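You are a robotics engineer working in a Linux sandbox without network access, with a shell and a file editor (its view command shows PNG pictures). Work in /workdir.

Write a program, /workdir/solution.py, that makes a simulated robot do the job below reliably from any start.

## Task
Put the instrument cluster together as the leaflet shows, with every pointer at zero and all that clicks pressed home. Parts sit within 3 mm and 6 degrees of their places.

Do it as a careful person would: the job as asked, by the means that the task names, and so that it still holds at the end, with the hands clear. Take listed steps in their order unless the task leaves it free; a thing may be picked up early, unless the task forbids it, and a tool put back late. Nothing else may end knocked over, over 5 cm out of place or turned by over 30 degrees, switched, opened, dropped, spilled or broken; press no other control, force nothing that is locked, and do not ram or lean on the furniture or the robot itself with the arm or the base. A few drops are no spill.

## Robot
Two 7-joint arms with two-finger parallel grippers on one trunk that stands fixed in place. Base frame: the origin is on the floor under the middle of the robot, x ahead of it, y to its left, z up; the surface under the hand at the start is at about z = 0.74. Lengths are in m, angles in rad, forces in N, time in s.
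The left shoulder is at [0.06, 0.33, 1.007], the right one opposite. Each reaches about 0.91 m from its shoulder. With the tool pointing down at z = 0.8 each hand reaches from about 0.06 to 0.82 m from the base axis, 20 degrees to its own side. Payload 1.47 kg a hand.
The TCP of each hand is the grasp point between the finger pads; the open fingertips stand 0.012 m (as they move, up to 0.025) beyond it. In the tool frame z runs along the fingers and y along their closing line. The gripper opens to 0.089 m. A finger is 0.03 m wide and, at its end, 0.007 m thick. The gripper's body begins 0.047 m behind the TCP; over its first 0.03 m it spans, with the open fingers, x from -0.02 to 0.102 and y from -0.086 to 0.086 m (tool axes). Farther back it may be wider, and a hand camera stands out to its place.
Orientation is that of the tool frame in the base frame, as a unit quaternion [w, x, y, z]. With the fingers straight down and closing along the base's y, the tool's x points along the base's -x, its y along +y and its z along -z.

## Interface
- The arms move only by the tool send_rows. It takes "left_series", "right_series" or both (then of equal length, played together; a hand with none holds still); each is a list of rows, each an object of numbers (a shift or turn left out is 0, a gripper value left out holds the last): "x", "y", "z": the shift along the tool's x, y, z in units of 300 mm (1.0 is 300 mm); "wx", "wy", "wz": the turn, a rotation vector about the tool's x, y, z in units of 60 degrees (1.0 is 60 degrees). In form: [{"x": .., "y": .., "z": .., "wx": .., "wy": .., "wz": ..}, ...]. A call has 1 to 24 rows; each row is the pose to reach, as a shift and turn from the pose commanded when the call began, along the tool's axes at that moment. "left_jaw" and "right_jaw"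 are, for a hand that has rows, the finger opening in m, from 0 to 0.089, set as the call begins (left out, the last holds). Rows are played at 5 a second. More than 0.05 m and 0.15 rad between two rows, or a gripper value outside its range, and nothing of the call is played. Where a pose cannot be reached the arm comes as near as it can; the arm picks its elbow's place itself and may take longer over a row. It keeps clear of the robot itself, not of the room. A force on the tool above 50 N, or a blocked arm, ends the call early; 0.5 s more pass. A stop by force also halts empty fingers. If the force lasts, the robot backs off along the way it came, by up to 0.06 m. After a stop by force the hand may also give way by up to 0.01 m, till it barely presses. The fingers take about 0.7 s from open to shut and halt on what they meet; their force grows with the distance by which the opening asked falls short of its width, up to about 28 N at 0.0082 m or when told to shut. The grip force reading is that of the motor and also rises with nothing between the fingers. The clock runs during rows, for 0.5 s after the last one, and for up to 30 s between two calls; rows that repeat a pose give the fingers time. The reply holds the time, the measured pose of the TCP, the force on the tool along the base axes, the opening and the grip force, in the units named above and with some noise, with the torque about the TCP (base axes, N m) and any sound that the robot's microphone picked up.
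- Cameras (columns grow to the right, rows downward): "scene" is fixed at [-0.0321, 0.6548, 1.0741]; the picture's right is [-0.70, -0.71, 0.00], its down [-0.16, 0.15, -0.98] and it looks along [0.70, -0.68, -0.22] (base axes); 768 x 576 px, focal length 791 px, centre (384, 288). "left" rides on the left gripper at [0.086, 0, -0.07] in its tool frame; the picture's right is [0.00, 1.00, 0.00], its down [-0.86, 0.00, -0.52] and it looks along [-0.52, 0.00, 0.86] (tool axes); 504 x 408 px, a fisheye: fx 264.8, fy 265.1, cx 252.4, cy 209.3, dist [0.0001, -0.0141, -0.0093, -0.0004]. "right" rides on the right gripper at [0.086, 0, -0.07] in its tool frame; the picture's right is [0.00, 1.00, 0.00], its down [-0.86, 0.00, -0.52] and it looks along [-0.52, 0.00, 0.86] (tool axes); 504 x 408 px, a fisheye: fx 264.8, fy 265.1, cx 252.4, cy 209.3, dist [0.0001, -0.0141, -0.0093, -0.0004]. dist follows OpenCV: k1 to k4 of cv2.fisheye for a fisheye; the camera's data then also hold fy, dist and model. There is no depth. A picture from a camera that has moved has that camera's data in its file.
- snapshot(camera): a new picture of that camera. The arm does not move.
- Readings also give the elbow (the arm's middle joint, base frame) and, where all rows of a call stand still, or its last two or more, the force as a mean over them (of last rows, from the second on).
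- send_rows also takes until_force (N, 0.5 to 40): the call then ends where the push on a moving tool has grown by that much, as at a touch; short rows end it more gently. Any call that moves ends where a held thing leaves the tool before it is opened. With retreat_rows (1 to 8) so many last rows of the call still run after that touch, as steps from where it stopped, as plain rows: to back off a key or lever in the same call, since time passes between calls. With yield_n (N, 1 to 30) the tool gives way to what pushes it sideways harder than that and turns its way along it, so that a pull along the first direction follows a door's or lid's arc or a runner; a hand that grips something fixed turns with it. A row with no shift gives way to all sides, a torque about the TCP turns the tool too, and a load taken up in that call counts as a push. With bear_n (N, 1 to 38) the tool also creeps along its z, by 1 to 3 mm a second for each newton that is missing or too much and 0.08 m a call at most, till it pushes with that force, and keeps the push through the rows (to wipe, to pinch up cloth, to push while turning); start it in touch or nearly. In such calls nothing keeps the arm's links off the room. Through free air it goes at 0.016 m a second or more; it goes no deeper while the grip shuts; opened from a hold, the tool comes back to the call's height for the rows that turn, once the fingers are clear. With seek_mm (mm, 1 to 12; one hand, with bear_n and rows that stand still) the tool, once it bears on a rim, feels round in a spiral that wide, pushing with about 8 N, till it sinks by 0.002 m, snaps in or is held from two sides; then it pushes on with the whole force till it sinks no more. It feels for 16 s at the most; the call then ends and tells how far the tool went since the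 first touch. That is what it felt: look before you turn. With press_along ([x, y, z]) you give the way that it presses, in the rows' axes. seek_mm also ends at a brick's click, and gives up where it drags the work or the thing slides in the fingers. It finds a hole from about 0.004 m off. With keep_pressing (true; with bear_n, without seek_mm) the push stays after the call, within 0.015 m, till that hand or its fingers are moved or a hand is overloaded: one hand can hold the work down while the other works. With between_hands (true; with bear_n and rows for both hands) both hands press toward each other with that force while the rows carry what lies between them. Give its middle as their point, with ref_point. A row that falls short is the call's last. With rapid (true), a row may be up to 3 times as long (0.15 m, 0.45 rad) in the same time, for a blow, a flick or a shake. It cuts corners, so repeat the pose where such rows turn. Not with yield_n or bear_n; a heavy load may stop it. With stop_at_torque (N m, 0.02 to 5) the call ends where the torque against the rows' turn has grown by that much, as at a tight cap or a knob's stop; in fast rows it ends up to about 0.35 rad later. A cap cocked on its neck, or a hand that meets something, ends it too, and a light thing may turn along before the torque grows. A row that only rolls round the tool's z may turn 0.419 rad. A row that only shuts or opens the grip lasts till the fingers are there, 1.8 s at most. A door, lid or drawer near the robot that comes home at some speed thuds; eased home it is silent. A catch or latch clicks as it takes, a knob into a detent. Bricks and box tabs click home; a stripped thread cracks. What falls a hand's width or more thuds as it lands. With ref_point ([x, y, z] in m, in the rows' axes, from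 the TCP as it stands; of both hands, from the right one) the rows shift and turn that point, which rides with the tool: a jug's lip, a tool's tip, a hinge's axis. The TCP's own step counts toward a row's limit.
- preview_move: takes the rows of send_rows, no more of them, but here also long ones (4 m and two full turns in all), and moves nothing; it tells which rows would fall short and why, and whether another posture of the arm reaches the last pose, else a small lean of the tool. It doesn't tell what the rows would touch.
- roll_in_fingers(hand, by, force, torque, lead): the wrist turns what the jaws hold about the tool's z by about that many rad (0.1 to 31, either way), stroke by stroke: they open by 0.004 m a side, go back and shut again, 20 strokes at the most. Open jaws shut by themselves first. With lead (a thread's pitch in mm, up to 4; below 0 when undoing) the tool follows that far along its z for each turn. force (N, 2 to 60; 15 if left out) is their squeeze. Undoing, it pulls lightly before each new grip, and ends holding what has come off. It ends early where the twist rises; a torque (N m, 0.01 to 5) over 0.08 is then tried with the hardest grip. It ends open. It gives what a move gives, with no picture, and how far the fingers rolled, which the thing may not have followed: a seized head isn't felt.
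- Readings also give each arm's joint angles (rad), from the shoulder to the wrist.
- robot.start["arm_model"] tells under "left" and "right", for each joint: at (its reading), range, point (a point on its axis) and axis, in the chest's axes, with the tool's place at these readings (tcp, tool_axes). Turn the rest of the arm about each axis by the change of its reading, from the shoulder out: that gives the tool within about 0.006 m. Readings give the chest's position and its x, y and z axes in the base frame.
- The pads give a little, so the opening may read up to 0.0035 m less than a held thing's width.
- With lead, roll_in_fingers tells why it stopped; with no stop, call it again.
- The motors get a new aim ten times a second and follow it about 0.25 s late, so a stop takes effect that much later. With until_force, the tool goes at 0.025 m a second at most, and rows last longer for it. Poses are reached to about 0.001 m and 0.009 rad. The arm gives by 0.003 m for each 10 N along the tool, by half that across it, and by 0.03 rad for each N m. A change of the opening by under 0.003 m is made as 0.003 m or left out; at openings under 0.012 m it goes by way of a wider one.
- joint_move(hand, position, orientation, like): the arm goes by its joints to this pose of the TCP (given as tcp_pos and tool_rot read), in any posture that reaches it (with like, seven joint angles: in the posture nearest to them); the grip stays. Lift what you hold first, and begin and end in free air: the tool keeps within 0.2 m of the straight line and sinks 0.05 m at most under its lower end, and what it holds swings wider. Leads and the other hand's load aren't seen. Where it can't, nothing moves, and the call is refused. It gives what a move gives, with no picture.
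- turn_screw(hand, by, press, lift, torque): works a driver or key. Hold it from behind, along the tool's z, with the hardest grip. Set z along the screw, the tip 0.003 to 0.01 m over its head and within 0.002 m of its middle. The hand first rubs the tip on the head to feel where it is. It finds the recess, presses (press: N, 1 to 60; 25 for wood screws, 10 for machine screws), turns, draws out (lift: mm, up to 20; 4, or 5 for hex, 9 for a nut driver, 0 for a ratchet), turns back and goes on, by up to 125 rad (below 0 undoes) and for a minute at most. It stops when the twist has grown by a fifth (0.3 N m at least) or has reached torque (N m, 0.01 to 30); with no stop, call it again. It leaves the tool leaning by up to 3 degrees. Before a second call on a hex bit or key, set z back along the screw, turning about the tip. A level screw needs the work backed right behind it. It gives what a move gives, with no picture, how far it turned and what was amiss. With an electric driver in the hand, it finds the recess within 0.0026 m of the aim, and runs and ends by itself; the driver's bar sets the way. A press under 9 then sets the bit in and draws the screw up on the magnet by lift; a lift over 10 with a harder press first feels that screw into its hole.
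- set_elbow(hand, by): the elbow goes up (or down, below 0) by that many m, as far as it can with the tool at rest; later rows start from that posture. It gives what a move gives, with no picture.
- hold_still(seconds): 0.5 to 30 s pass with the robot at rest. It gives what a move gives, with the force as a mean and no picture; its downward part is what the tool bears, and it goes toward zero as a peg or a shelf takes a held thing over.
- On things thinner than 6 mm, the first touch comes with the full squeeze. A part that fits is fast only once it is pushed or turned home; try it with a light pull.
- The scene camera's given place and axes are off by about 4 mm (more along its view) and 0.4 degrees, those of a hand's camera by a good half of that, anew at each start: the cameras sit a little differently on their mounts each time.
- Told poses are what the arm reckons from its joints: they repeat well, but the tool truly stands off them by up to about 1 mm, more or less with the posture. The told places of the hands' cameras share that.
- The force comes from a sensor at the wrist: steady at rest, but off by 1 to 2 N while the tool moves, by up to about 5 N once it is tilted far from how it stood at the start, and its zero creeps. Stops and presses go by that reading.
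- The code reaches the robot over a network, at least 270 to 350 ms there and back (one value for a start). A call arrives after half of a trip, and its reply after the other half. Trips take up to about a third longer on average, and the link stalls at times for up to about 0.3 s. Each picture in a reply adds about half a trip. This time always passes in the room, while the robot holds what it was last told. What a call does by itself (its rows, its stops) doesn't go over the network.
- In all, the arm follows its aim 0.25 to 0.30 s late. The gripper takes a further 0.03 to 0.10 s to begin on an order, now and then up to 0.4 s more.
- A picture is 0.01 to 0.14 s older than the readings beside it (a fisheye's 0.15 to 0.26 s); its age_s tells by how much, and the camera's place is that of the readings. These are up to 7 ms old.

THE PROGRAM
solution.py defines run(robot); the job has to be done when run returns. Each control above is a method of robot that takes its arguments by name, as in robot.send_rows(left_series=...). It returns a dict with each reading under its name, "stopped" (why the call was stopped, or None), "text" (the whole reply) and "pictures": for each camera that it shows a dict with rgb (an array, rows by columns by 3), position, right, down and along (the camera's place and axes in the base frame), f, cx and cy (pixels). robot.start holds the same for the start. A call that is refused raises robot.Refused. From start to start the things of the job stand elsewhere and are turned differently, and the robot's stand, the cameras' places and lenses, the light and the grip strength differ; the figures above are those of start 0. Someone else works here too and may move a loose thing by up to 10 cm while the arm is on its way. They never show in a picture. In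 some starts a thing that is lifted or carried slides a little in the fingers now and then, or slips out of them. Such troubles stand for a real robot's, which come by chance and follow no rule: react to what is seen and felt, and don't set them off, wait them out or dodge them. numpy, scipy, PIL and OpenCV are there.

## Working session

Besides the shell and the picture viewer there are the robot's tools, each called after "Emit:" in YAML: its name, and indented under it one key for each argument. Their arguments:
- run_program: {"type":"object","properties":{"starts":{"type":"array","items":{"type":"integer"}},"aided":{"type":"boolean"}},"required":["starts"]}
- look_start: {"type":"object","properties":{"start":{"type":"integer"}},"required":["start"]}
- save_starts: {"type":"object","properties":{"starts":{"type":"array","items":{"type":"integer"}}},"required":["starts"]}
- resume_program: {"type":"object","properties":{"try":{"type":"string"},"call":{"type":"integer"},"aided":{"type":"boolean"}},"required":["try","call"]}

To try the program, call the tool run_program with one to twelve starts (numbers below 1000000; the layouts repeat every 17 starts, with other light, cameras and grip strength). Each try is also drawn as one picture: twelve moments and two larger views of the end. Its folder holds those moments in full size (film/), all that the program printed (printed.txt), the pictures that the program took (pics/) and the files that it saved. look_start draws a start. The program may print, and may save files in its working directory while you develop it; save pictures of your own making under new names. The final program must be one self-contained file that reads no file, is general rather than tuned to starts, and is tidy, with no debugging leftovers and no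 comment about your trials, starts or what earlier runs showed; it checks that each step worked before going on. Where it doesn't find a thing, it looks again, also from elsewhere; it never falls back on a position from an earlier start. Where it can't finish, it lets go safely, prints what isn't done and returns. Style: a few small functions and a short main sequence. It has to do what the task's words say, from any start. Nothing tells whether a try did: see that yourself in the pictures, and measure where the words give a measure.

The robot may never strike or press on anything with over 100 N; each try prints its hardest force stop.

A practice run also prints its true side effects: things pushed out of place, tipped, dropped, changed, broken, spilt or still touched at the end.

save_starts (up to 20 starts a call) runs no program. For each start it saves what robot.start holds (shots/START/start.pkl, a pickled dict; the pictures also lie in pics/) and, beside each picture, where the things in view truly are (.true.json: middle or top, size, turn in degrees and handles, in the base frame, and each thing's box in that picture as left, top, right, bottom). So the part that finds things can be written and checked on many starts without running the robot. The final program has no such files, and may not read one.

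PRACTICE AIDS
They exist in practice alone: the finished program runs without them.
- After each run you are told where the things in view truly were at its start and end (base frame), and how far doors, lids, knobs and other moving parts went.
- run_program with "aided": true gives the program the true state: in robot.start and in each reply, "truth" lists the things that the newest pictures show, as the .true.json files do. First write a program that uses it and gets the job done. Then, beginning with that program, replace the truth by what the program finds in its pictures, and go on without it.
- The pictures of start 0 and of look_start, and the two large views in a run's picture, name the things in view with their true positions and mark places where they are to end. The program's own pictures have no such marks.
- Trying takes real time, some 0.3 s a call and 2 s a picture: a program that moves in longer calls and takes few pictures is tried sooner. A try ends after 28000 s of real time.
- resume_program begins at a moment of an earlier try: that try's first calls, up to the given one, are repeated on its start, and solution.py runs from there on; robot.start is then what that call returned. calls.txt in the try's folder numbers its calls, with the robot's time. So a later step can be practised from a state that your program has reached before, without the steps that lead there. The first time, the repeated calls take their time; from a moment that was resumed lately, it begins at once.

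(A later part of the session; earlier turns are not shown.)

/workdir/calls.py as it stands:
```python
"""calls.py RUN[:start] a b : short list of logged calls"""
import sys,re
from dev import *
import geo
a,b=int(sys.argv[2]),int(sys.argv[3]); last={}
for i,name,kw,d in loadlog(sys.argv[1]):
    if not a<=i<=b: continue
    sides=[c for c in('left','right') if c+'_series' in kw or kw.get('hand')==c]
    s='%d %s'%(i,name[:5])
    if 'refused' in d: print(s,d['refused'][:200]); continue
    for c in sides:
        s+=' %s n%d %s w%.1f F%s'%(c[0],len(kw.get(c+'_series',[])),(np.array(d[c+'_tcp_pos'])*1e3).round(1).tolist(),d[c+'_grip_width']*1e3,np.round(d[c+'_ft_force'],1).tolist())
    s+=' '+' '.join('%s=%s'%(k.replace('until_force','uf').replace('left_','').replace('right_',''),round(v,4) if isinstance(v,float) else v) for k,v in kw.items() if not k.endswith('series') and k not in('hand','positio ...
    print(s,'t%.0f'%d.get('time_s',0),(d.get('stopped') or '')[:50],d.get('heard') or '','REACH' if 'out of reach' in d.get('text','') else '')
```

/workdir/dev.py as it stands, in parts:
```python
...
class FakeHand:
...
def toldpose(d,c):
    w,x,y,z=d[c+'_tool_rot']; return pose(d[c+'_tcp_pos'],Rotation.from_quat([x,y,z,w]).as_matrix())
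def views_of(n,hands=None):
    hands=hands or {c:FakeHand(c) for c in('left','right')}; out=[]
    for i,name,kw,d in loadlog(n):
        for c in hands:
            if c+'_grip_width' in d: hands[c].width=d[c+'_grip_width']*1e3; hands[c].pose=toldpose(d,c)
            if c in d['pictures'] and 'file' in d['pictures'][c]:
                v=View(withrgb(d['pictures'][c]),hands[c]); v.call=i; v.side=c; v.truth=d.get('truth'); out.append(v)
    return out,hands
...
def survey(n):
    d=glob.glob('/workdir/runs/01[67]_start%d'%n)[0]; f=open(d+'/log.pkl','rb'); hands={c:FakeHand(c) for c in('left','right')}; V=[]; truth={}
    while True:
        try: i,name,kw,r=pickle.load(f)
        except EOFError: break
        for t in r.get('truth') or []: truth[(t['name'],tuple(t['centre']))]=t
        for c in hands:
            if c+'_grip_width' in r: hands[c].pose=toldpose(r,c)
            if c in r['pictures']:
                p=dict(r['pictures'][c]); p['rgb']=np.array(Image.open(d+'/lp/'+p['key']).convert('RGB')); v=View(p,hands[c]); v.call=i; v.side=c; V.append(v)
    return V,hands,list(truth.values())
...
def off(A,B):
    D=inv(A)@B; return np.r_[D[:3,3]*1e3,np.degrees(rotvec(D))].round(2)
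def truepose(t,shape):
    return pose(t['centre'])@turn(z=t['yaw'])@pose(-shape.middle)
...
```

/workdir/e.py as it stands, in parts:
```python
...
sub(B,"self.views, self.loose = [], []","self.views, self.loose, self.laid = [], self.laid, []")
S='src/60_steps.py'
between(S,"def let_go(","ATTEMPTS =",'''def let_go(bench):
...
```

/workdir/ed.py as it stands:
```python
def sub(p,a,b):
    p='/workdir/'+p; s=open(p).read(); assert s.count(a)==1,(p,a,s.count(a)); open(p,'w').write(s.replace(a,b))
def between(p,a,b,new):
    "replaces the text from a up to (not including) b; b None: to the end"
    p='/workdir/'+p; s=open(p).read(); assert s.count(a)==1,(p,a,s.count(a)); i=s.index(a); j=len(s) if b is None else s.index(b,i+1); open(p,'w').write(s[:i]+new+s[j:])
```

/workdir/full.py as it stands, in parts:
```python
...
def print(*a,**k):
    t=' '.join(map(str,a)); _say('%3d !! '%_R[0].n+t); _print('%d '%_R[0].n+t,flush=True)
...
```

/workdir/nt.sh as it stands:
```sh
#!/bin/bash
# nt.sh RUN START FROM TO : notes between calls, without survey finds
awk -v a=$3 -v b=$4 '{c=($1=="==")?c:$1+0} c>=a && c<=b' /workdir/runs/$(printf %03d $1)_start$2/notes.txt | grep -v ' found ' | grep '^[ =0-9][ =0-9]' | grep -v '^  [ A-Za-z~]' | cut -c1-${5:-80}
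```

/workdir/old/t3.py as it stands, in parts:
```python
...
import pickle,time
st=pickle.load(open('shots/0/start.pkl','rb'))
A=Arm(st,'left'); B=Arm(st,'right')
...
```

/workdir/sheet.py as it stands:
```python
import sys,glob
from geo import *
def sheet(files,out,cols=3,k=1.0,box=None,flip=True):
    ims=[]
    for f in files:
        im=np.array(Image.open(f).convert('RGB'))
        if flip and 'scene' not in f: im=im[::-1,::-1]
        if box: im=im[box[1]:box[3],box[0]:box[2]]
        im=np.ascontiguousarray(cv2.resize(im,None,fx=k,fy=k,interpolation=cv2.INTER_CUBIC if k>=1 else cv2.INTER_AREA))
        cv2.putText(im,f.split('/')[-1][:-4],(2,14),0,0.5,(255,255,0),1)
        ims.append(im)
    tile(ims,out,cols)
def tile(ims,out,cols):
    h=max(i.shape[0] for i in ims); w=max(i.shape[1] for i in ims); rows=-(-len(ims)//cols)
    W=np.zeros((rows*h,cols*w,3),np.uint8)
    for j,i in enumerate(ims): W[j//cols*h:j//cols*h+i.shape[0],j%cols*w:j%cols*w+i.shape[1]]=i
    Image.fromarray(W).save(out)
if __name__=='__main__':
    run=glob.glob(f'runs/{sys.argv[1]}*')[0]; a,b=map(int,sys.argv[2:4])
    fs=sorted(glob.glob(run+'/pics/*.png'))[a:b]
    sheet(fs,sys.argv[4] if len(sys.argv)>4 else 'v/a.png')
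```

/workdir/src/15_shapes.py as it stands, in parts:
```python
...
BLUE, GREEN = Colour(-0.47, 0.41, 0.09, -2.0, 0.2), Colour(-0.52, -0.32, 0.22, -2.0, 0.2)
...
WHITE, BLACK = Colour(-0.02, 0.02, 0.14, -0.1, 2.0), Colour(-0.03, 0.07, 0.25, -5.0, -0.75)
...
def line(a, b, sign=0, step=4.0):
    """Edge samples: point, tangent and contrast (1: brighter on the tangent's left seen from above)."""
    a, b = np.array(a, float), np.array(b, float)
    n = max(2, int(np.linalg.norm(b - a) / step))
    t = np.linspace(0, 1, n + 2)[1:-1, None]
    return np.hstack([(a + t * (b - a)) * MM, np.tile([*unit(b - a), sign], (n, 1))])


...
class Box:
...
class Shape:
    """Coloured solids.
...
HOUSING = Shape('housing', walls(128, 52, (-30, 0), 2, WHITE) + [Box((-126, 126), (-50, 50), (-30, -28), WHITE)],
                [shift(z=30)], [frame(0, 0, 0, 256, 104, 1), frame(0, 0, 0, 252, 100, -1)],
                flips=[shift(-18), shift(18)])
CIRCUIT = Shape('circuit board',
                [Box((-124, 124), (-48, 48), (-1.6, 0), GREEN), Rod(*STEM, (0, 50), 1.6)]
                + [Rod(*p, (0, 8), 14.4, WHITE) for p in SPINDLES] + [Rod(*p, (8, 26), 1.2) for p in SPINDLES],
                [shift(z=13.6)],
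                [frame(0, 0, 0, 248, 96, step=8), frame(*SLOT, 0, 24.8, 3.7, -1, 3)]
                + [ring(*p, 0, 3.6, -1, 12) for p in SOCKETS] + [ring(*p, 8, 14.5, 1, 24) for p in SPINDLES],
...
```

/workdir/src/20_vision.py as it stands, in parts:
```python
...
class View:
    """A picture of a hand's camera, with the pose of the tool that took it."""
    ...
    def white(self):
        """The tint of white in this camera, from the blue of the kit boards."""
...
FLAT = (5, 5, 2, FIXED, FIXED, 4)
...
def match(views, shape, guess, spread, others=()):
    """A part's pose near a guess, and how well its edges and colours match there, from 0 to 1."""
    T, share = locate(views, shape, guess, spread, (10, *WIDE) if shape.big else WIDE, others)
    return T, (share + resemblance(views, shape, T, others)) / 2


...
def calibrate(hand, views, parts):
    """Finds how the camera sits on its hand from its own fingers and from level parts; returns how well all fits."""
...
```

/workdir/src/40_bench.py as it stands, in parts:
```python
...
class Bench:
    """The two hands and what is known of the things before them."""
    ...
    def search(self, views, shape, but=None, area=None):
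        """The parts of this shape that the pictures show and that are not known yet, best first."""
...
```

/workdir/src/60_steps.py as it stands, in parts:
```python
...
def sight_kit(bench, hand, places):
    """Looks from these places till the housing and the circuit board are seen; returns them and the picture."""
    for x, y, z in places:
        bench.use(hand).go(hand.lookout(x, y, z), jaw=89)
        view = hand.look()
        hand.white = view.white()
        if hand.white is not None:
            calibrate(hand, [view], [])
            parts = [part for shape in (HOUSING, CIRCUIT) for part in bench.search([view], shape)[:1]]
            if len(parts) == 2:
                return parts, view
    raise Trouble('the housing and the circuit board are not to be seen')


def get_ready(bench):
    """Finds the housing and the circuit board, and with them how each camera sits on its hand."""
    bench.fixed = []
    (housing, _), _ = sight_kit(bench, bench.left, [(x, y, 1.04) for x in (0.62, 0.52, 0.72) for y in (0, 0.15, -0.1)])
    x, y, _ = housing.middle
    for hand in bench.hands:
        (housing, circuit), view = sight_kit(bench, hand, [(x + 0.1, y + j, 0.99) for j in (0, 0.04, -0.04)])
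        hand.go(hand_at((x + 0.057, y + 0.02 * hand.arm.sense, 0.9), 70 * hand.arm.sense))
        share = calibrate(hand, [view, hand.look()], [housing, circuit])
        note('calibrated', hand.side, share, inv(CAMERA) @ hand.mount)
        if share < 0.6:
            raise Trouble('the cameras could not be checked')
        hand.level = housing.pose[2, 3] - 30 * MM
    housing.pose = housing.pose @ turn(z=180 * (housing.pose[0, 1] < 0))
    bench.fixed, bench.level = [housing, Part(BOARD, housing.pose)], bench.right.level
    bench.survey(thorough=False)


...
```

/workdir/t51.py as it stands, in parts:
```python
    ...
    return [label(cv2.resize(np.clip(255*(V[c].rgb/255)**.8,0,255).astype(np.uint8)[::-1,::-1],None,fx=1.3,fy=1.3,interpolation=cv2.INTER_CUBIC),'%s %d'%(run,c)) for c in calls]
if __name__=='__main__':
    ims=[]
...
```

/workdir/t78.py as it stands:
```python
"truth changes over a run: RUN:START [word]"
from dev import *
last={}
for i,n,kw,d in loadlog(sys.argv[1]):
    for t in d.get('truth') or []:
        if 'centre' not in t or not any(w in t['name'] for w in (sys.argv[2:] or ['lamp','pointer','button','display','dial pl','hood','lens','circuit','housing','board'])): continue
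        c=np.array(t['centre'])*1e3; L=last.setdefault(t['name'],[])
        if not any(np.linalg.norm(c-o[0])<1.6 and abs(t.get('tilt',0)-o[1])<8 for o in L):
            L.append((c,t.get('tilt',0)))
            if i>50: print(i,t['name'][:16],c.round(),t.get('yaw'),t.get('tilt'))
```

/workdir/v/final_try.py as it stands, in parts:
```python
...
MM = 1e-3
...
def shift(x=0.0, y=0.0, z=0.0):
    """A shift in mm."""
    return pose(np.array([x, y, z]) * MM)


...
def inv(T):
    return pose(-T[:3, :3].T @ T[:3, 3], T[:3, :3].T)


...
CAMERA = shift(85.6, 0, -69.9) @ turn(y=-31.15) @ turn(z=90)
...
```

View /workdir/v/a.png

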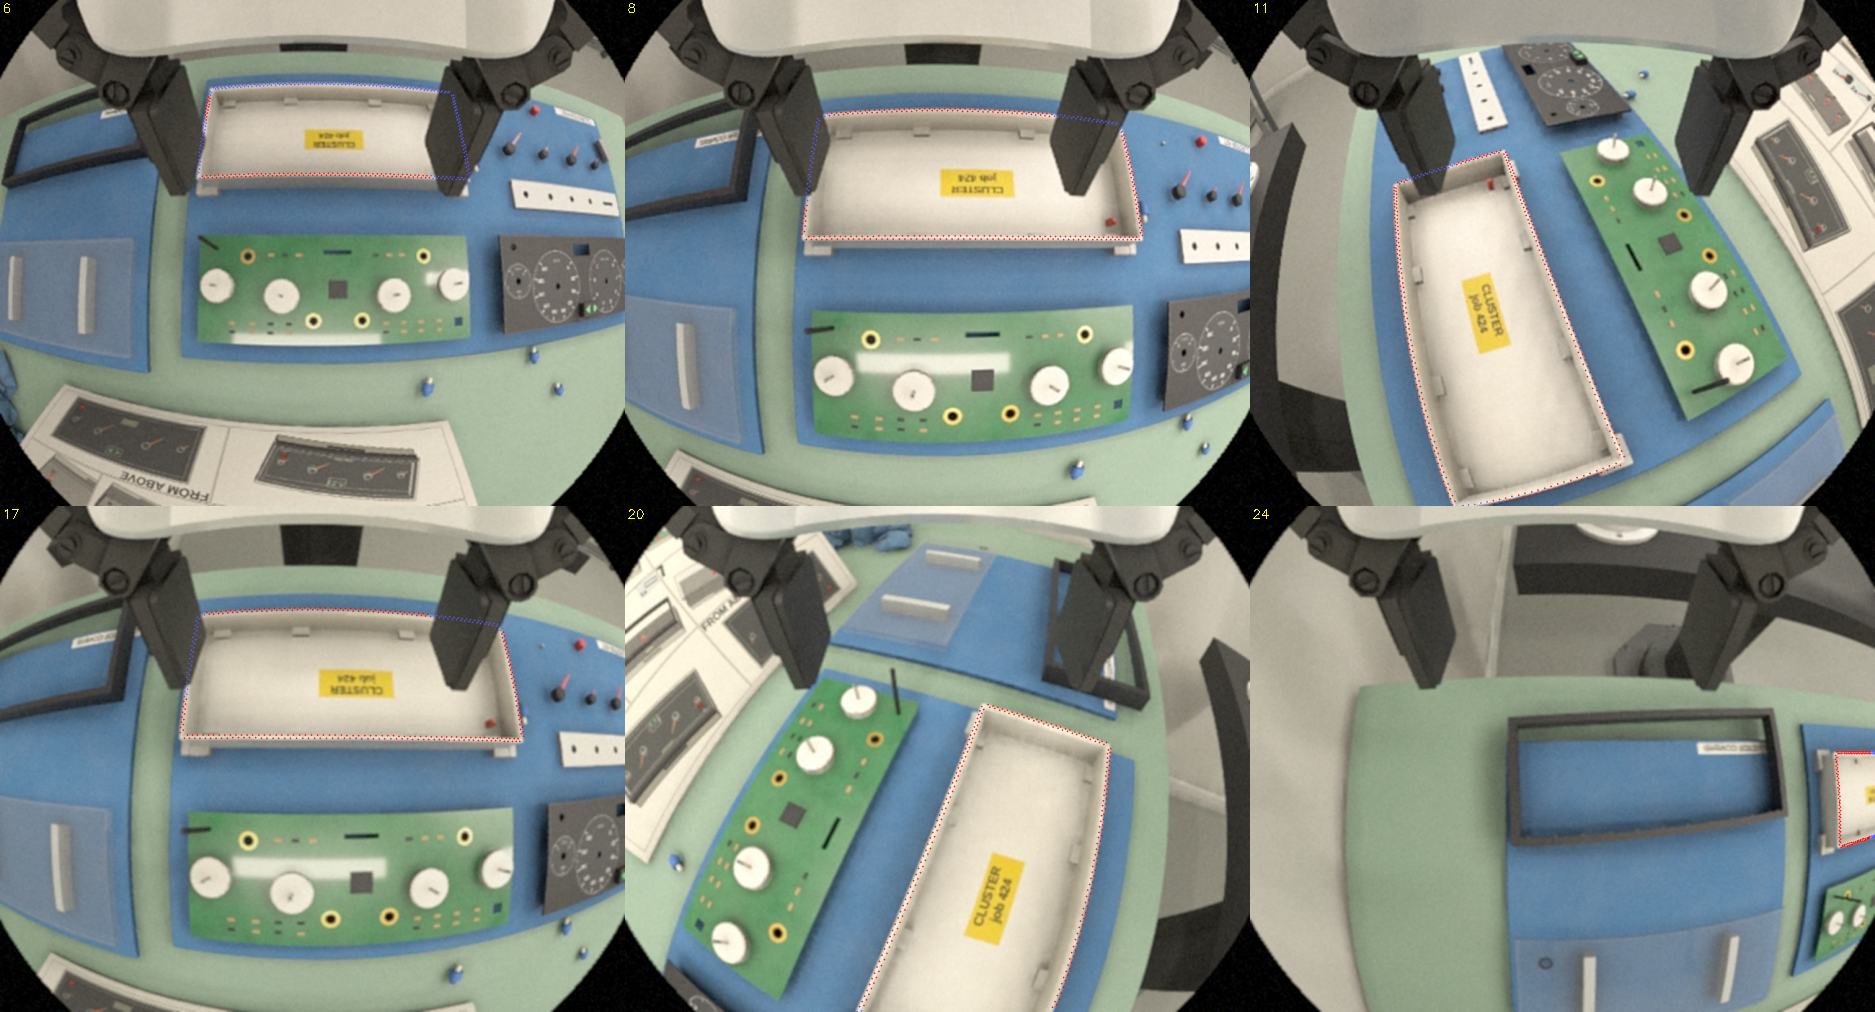

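```bash
cd /workdir && cat > t87.py <<'E'
from dev import *
import itertools
def first(d):
    f=open(d+'/log.pkl','rb'); hands={c:FakeHand(c) for c in('left','right')}; V=[]; H=None
    while len(V)<5:
        i,name,kw,r=pickle.load(f)
        for t in r.get('truth') or []:
            if 'housing' in t['name']: H=truepose(t,HOUSING)
        for c in hands:
            if c+'_grip_width' in r: hands[c].pose=toldpose(r,c); hands[c].width=r[c+'_grip_width']*1e3
            if i and c in r['pictures']:
                p=dict(r['pictures'][c]); p['rgb']=np.array(Image.open(d+'/lp/'+p['key']).convert('RGB')); v=View(p,hands[c]); v.side=c; V.append(v)
    return V,hands,H
if __name__=='__main__':
  for d in sorted(glob.glob(sys.argv[1])):
    V,hands,H=first(d); s=d[5:].replace('start','')
    for W in (V[:1],V[1:3],V[3:5]):
        h=W[0].hand; h.white=W[0].white(); calibrate(h,W[:1],[])
        R=[match(W,HOUSING,H@shift(x,2),(6,6,2,.01,.01,4)) for x in (-50,-37,-24,-12,-7,7,12,24,37,50)]
        e=[abs(off(H,T)[0]) for T,q in R]; good=[q for (T,q),x in zip(R,e) if x<3.5]; bad=[q for (T,q),x in zip(R,e) if x>=3.5]
        s+=' | %.2f %+.2f %s'%(max(good,default=0),max(good,default=0)-max(bad,default=0),''.join('o' if x<3.5 else '.' for x in e))
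    print(s,flush=True)
E
export OMP_NUM_THREADS=1; (python3 t87.py 'runs/034_*' > v/o1.txt &  python3 t87.py 'runs/033_*' > v/o2.txt; wait); cat v/o1.txt v/o2.txt
```

```text
034_103 | 0.83 +0.05 ...oooo... | 0.77 +0.04 ...oooo... | 0.66 +0.02 ...ooo....
034_38 | 0.83 +0.10 ...oooo... | 0.73 +0.05 ...oooo... | 0.76 +0.06 ...oooo...
034_56 | 0.83 -0.03 ...oooo... | 0.77 +0.06 ...oooo... | 0.66 +0.03 ...oooo...
034_63 | 0.82 -0.04 ...oooo... | 0.76 +0.04 ...ooo.... | 0.59 +0.02 ...ooo....
034_64 | 0.56 +0.02 ...ooo.... | 0.58 +0.01 ...oooo... | 0.63 +0.04 ...ooo....
034_66 | 0.73 +0.11 ...oooo... | 0.79 +0.05 ...oooo... | 0.82 +0.07 ...oooo...
034_67 | 0.54 -0.03 ...oooo... | 0.60 +0.04 ...oooo... | 0.77 +0.07 ...ooo....
034_74 | 0.54 +0.04 ...ooo.... | 0.56 +0.02 ....ooo... | 0.67 +0.02 ...ooo....
034_77 | 0.56 +0.02 ...ooo.... | 0.57 +0.02 ...ooo.... | 0.68 +0.06 ...ooo....
034_82 | 0.69 +0.05 ...ooo.... | 0.81 +0.06 ...oooo... | 0.76 +0.06 ...oooo...
034_85 | 0.80 +0.10 ...oooo... | 0.80 +0.06 ...oooo... | 0.75 +0.09 ...ooo....
034_93 | 0.79 +0.05 ...oooo... | 0.81 +0.06 ...oooo... | 0.73 +0.06 ...oooo...
033_50 | 0.76 +0.01 ...ooo.... | 0.78 +0.06 ...oooo... | 0.75 +0.06 ...oooo...
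033_55 | 0.65 +0.04 ...oooo... | 0.68 +0.03 ...oooo... | 0.73 +0.06 ...oooo...
033_58 | 0.65 +0.08 ...ooo.... | 0.77 +0.07 ...oooo... | 0.59 +0.01 ...ooo....
033_60 | 0.71 +0.03 ...ooo.... | 0.82 +0.08 ...oooo... | 0.83 +0.07 ...ooo....
033_61 | 0.62 +0.02 ...ooo.... | 0.61 +0.01 ...oooo... | 0.73 +0.03 ...ooo....
033_62 | 0.80 +0.03 ...oooo... | 0.70 +0.05 ...ooo.... | 0.69 +0.03 ...ooo....
033_65 | 0.79 +0.12 ...oooo... | 0.75 +0.05 ...oooo... | 0.68 +0.03 ...oooo...
033_68 | 0.68 +0.07 ...oooo... | 0.73 +0.08 ...oooo... | 0.83 +0.08 ...ooo....
033_70 | 0.71 +0.08 ...oooo... | 0.77 +0.08 ...oooo... | 0.84 +0.07 ...oooo...
033_71 | 0.75 -0.00 ...ooo.... | 0.78 +0.04 ...oooo... | 0.76 +0.07 ...oooo...
033_76 | 0.60 +0.02 ...oooo... | 0.65 +0.02 ...oooo... | 0.81 +0.07 ...oooo...
033_86 | 0.80 +0.07 ...oooo... | 0.81 +0.06 ...oooo... | 0.65 +0.02 ...ooo....
```

```bash
cd /workdir && cat > t88.py <<'E'
from t87 import *
def ends(w,h,sign):
    return [line((s*w/2,-s*h/2,0),(s*w/2,s*h/2,0),sign,1.0) for s in (-1,1)]
A=Shape('housing',HOUSING.solids,HOUSING.rests,HOUSING.marks+ends(256,104,1))
Bs=Shape('housing',HOUSING.solids+[Box((s*129,s*145),(-33,33),(-30.1,-30),BLUE) for s in (-1,1)],HOUSING.rests,HOUSING.marks,[WHITE])
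C=Shape('housing',Bs.solids,HOUSING.rests,A.marks,[WHITE])
for d in sorted(glob.glob(sys.argv[1])):
    V,hands,H=first(d); s=d[5:].replace('start','')
    for sh in (A,Bs,C):
      s+=' |'
      for W in (V[:1],V[1:3],V[3:5]):
        h=W[0].hand; h.white=W[0].white(); calibrate(h,W[:1],[])
        R=[match(W,sh,H@shift(x,2),(6,6,2,.01,.01,4)) for x in (-50,-37,-24,-12,-7,7,12,24,37,50)]
        e=[abs(off(H,T)[0]) for T,q in R]; good=[q for (T,q),x in zip(R,e) if x<3.5]; bad=[q for (T,q),x in zip(R,e) if x>=3.5]
        s+=' %3d'%(100*(max(good,default=0)-max(bad,default=0)))
    print(s,flush=True)
E
export OMP_NUM_THREADS=1; (python3 t88.py 'runs/034_*' > v/o1.txt &  python3 t88.py 'runs/033_*' > v/o2.txt; wait); cat v/o1.txt v/o2.txt
```

```text
034_103 |   8  11   9 |   6   4   2 |   9  11   9
034_38 |  14   9  11 |  10   5   5 |  14  10  12
034_56 |  -2  11   6 |  -3   6   2 |  -2  11   6
034_63 |  -2   3  12 |  -4   4   1 |  -2   3  12
034_64 |   3   6  10 |   2   1   3 |   5   7  10
034_66 |   9   3  13 |  24   5   6 |  27   4  13
034_67 |   4   9  12 |  -3   3   7 |   4   9  12
034_74 |   2   2   9 |  13   2   1 |  20   1  10
034_77 |   1   3   7 |  11   2   5 |  19   3   7
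034_82 |  10  12  12 |   7   6   5 |  11  12  12
034_85 |   8   9  14 |  15   6   8 |  20   9  13
034_93 |   7   8  13 |   3   6   5 |   5   8  12
033_50 |   1   3   7 |   0   5   6 |   0   3   7
033_55 |   7  10  12 |   3   3   5 |   8  10  12
033_58 |  14   7   0 |  16   7   1 |  25   7   1
033_60 |   6  14  13 |  15   7   6 |  20  14  13
033_61 |   5   6   6 |  16   1   3 |  22   6   7
033_62 |   4   8   8 |   4   5   2 |   5   8   8
033_65 |  18  12   9 |  11   4   3 |  18  12   9
033_68 |   7  11  14 |  13   8   7 |  19  11  13
033_70 |   8  13  13 |   7   8   6 |  11  13  12
033_71 |   2   2  13 |   0   3   6 |   2   2  13
033_76 |   4   7  12 |   1   1   7 |   6   7  12
033_86 |  11  10   7 |   7   6   2 |  11  11   7
```

```bash
cd /workdir && cat > e_.py <<'E'
from ed import *
T='src/60_steps.py'
sub(T,"""            if len(parts) == 2:
                return parts, view
""","""            if len(parts) == 2:
                line_up(view, *parts)
                return parts, view
""")
sub(T,"def get_ready(",'''def line_up(view, housing, circuit):
    """The fingers may hide the housing's ends; unless the picture is against it, they are in line with the board's."""
    (T, quality), (_, before) = (match([view], HOUSING, housing.pose @ shift(x), FLAT)
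                                 for x in ((inv(housing.pose) @ circuit.pose)[0, 3] / MM, 0))
    if quality > before - 0.08:
        housing.pose = T


def get_ready(''')
E
python3 e_.py; cat > t89.py <<'E'
from t87 import *
import types
B=Bench(types.SimpleNamespace(start=pickle.load(open('shots/0/start.pkl','rb'))))
for d in sorted(glob.glob(sys.argv[1])):
    V,hands,H=first(d); s=d[5:].replace('start','')
    for W in (V[:1],V[1:3],V[3:5]):
        h=W[0].hand; h.mount=CAMERA; h.white=W[0].white(); calibrate(h,W[:1],[])
        P=[p for sh in (HOUSING,CIRCUIT) for p in B.search(W[:1],sh)[:1]]
        if len(P)<2: s+=' | none'; continue
        a=off(H,P[0].pose)[0]; line_up(W[0],*P); s+=' | %3.0f %3.0f'%(a,off(H,P[0].pose)[0])
        if len(W)>1: s+=' c%.2f'%calibrate(h,W,P); s+=' %s'%off(H,P[0].pose)[:3].round(1)
    print(s,flush=True)
E
export OMP_NUM_THREADS=1; (python3 t89.py 'runs/034_*' > v/o1.txt &  python3 t89.py 'runs/033_*' > v/o2.txt; wait); cat v/o1.txt v/o2.txt;  ./nt.sh 34 66 140 160; python3 calls.py 34:66 147 158; python3 t78.py 34:66 lamp | awk '$1>=147 && $1<=200'
```

```text
034_103 |  -0  -0 |  -0  -0 c0.98 [-0.3  0.3 -0.1] |  -1  -1 c0.80 [-0.   0.6  0. ]
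034_38 |  -0  -0 |  -0  -0 c0.98 [-1.   0.6 -0.3] |  -1  -1 c0.92 [-0.2  0.2 -0.6]
034_56 |  31  -2 |  -0  -0 c0.95 [-0.7  0.  -0.4] |  38  -2 c0.82 [ 0.1  0.6 -0.5]
034_63 |  33   1 |   0   0 c0.97 [-1.  -0.3  0.4] |  -0  -0 c0.78 [0.1 0.9 0.1]
034_64 |  -1  -1 |   0   0 c0.76 [-0.1 -0.2  0.2] |  -1  -1 c0.83 [-0.9 -0.   0.2]
034_66 |   1   1 |   0   0 c0.98 [-0.2  0.3  0.2] |   1   1 c0.95 [ 0.9  0.4 -0.5]
034_67 |  -2  -2 |   0   0 c0.87 [-0.6  0.2 -0.2] |  -1  -1 c0.96 [-0.8  0.2  0.3]
034_74 | none | none |  -0  -0 c0.78 [-0.4  0.2  0.2]
034_77 |  -1  -1 |  -1  -1 c0.79 [-1.   0.6 -0.8] |  -0  -0 c0.96 [ 0.1  0.5 -0.2]
034_82 |  11   0 |   0   0 c0.96 [-0.1  0.4 -0.1] |   0   0 c0.96 [ 0.4 -0.3 -1.7]
034_85 |  -1  -1 |  -0  -0 c0.96 [ 0.1  0.1 -0. ] |  -1  -1 c0.93 [-1.3  0.2 -0.3]
034_93 |  -0  -1 |   2   2 c0.98 [ 0.8 -0.4  0.3] |  -0  -0 c0.87 [-0.1  0.3 -0.2]
033_50 |  -1  -1 |  -1  -1 c0.95 [-1.3  0.2 -0.4] |  -1  -1 c0.96 [-0.4 -0.  -0.3]
033_55 |  -1  -1 |  -0  -0 c0.83 [-0.   0.6  0.5] |  -0  -0 c0.91 [-0.5  0.8  0.4]
033_58 |   0   0 |   0   0 c0.94 [-0.4  0.4  0. ] |  -1  -1 c0.84 [-1.2  0.1  0.1]
033_60 |   0   0 |   0   0 c0.98 [ 0.1  0.1 -0.1] |   0   0 c0.97 [ 0.2  0.8 -0. ]
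033_61 |  -1  -1 |  -1  -1 c0.84 [-1.   0.4  0.1] |  -1  -1 c0.95 [ 0.2  0.1 -1.2]
033_62 |   0   0 |  -0  -0 c0.97 [-0.2 -0.6 -1. ] |  -0  -0 c0.85 [-0.   0.4  0.1]
033_65 |  -0  -0 |  -0  -0 c0.99 [-0.1 -0.1 -0.5] |  -1  -1 c0.98 [-0.3  0.2 -0.1]
033_68 |  -0  -0 |  -0  -0 c0.93 [-0.6  1.1  0.7] |  -1  -1 c0.98 [-0.6 -0.7 -0.6]
033_70 |  -0  -0 |  -0  -0 c0.91 [-0.3  0.2  0. ] |   0   0 c0.96 [ 0.4  0.4 -0.6]
033_71 |  30  -1 |   0   0 c0.96 [-0.6  0.5 -0.6] |   0   0 c0.93 [ 0.7  0.3 -0.5]
033_76 |   1   0 |   0   0 c0.78 [0.1 0.3 1. ] |   1   1 c0.99 [ 0.7  0.4 -0.4]
033_86 |   0   0 |  -0  -0 c0.99 [-0.2  0.3  0. ] |   0   0 c0.83 [0.2 0.3 0.5]
146 inspect lamp 0.80 401.7 360.3 744.2 -161.4 90
146 plan left 62.99 388.2 364.8 767.5 0 180
148 still lamp 0.75 0.3 0 -0.6 0 -1.6 0
153 plan left 2.98 504.2 242.8 774.2 -109.5 180
153 plan None inf 495.8 232 753.2 90 90
153 plan None inf 497.2 235.3 753.2 45 90
153 plan None inf 497.2 228.6 753.2 135 90
153 plan left 7.45 511.4 228.4 774.2 160.5 180
153 plan left 2.79 489.8 235.6 774.2 -19.5 180
153 plan None inf 500.6 227.2 753.2 180 90
153 plan left 1.25 609.2 292.8 774.2 -109.5 180
153 plan None inf 600.8 282 753.2 90 90
153 plan left 3.01 615.8 287.1 774.2 -154.5 180
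153 plan None inf 602.2 285.3 753.2 45 90
153 plan left 2.90 600.5 292.2 774.2 -64.5 180
153 plan None inf 602.2 278.6 753.2 135 90
153 plan left 5.15 616.4 278.4 774.2 160.5 180
153 plan None inf 605.6 277.2 753.2 180 90
153 plan left 1.25 614.2 297.8 774.2 -109.5 180
153 plan None inf 605.8 287 753.2 90 90
153 plan left 3.08 620.8 292.1 774.2 -154.5 180
153 plan None inf 607.2 290.3 753.2 45 90
153 plan left 1.25 605.5 297.2 774.2 -64.5 180
153 plan None inf 607.2 283.6 753.2 135 90
153 plan left 5.08 621.4 283.4 774.2 160.5 180
153 plan left 1.31 599.8 290.6 774.2 -19.5 180
153 plan left 2.98 610.6 264.9 774.9 90 180
155  ERR 0.00 0 0 0 0 180 0
155 !! lamp: the lamp slipped
157 plan None inf 495.8 232 753.2 90 90
157 plan left 3.39 510.8 237.1 774.2 -154.5 180
== lamp (call 165, cpu 123)
147 send_ l n6 [388.6, 364.7, 796.3] w25.9 F[0.4, 0.1, 1.1] jaw=0.0262 t292   
148 snaps camera=left t0   
149 send_ l n5 [388.4, 364.9, 783.9] w25.9 F[0.2, -0.1, 0.4] uf=4 t295   
150 send_ l n2 [387.8, 363.5, 781.9] w25.9 F[0.1, 0.3, 0.4] uf=4 t296   
151 send_ l n9 [388.9, 365.0, 766.9] w25.9 F[0.1, 0.3, 0.5] uf=4 t299   
152 send_ l n2 [388.9, 365.0, 767.0] w19.6 F[0.2, 0.3, 0.3] jaw=0.0 t300   
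153 send_ l n3 [388.6, 364.9, 787.5] w19.6 F[0.0, 0.2, 0.2]  t302   
154 send_ l n3 [389.0, 364.8, 874.8] w19.6 F[0.2, 0.4, 0.3]  t307   
155 joint l n0 [598.9, 291.0, 875.1] w11.9 F[-0.1, 0.4, 0.2]  t309   
156 send_ l n2 [599.4, 290.7, 874.7] w11.9 F[0.4, 0.5, 0.3]  t312   
157 send_ r n2 [393.4, -499.3, 944.8] w38.8 F[0.0, -0.8, -0.4]  t313   
158 joint l n0 [510.7, 237.6, 874.8] w11.9 F[0.5, 0.3, 0.3]  t317   
153 blue dial lamp [400. 364. 767.] 90.0 91
154 blue dial lamp [401. 364. 854.] 88.0 91
155 blue dial lamp [616. 285. 855.] 77.0 91
158 blue dial lamp [495. 229. 855.] -57.0 91
159 blue dial lamp [495. 229. 794.] -58.0 91
160 blue dial lamp [495. 230. 754.] -58.0 91
```

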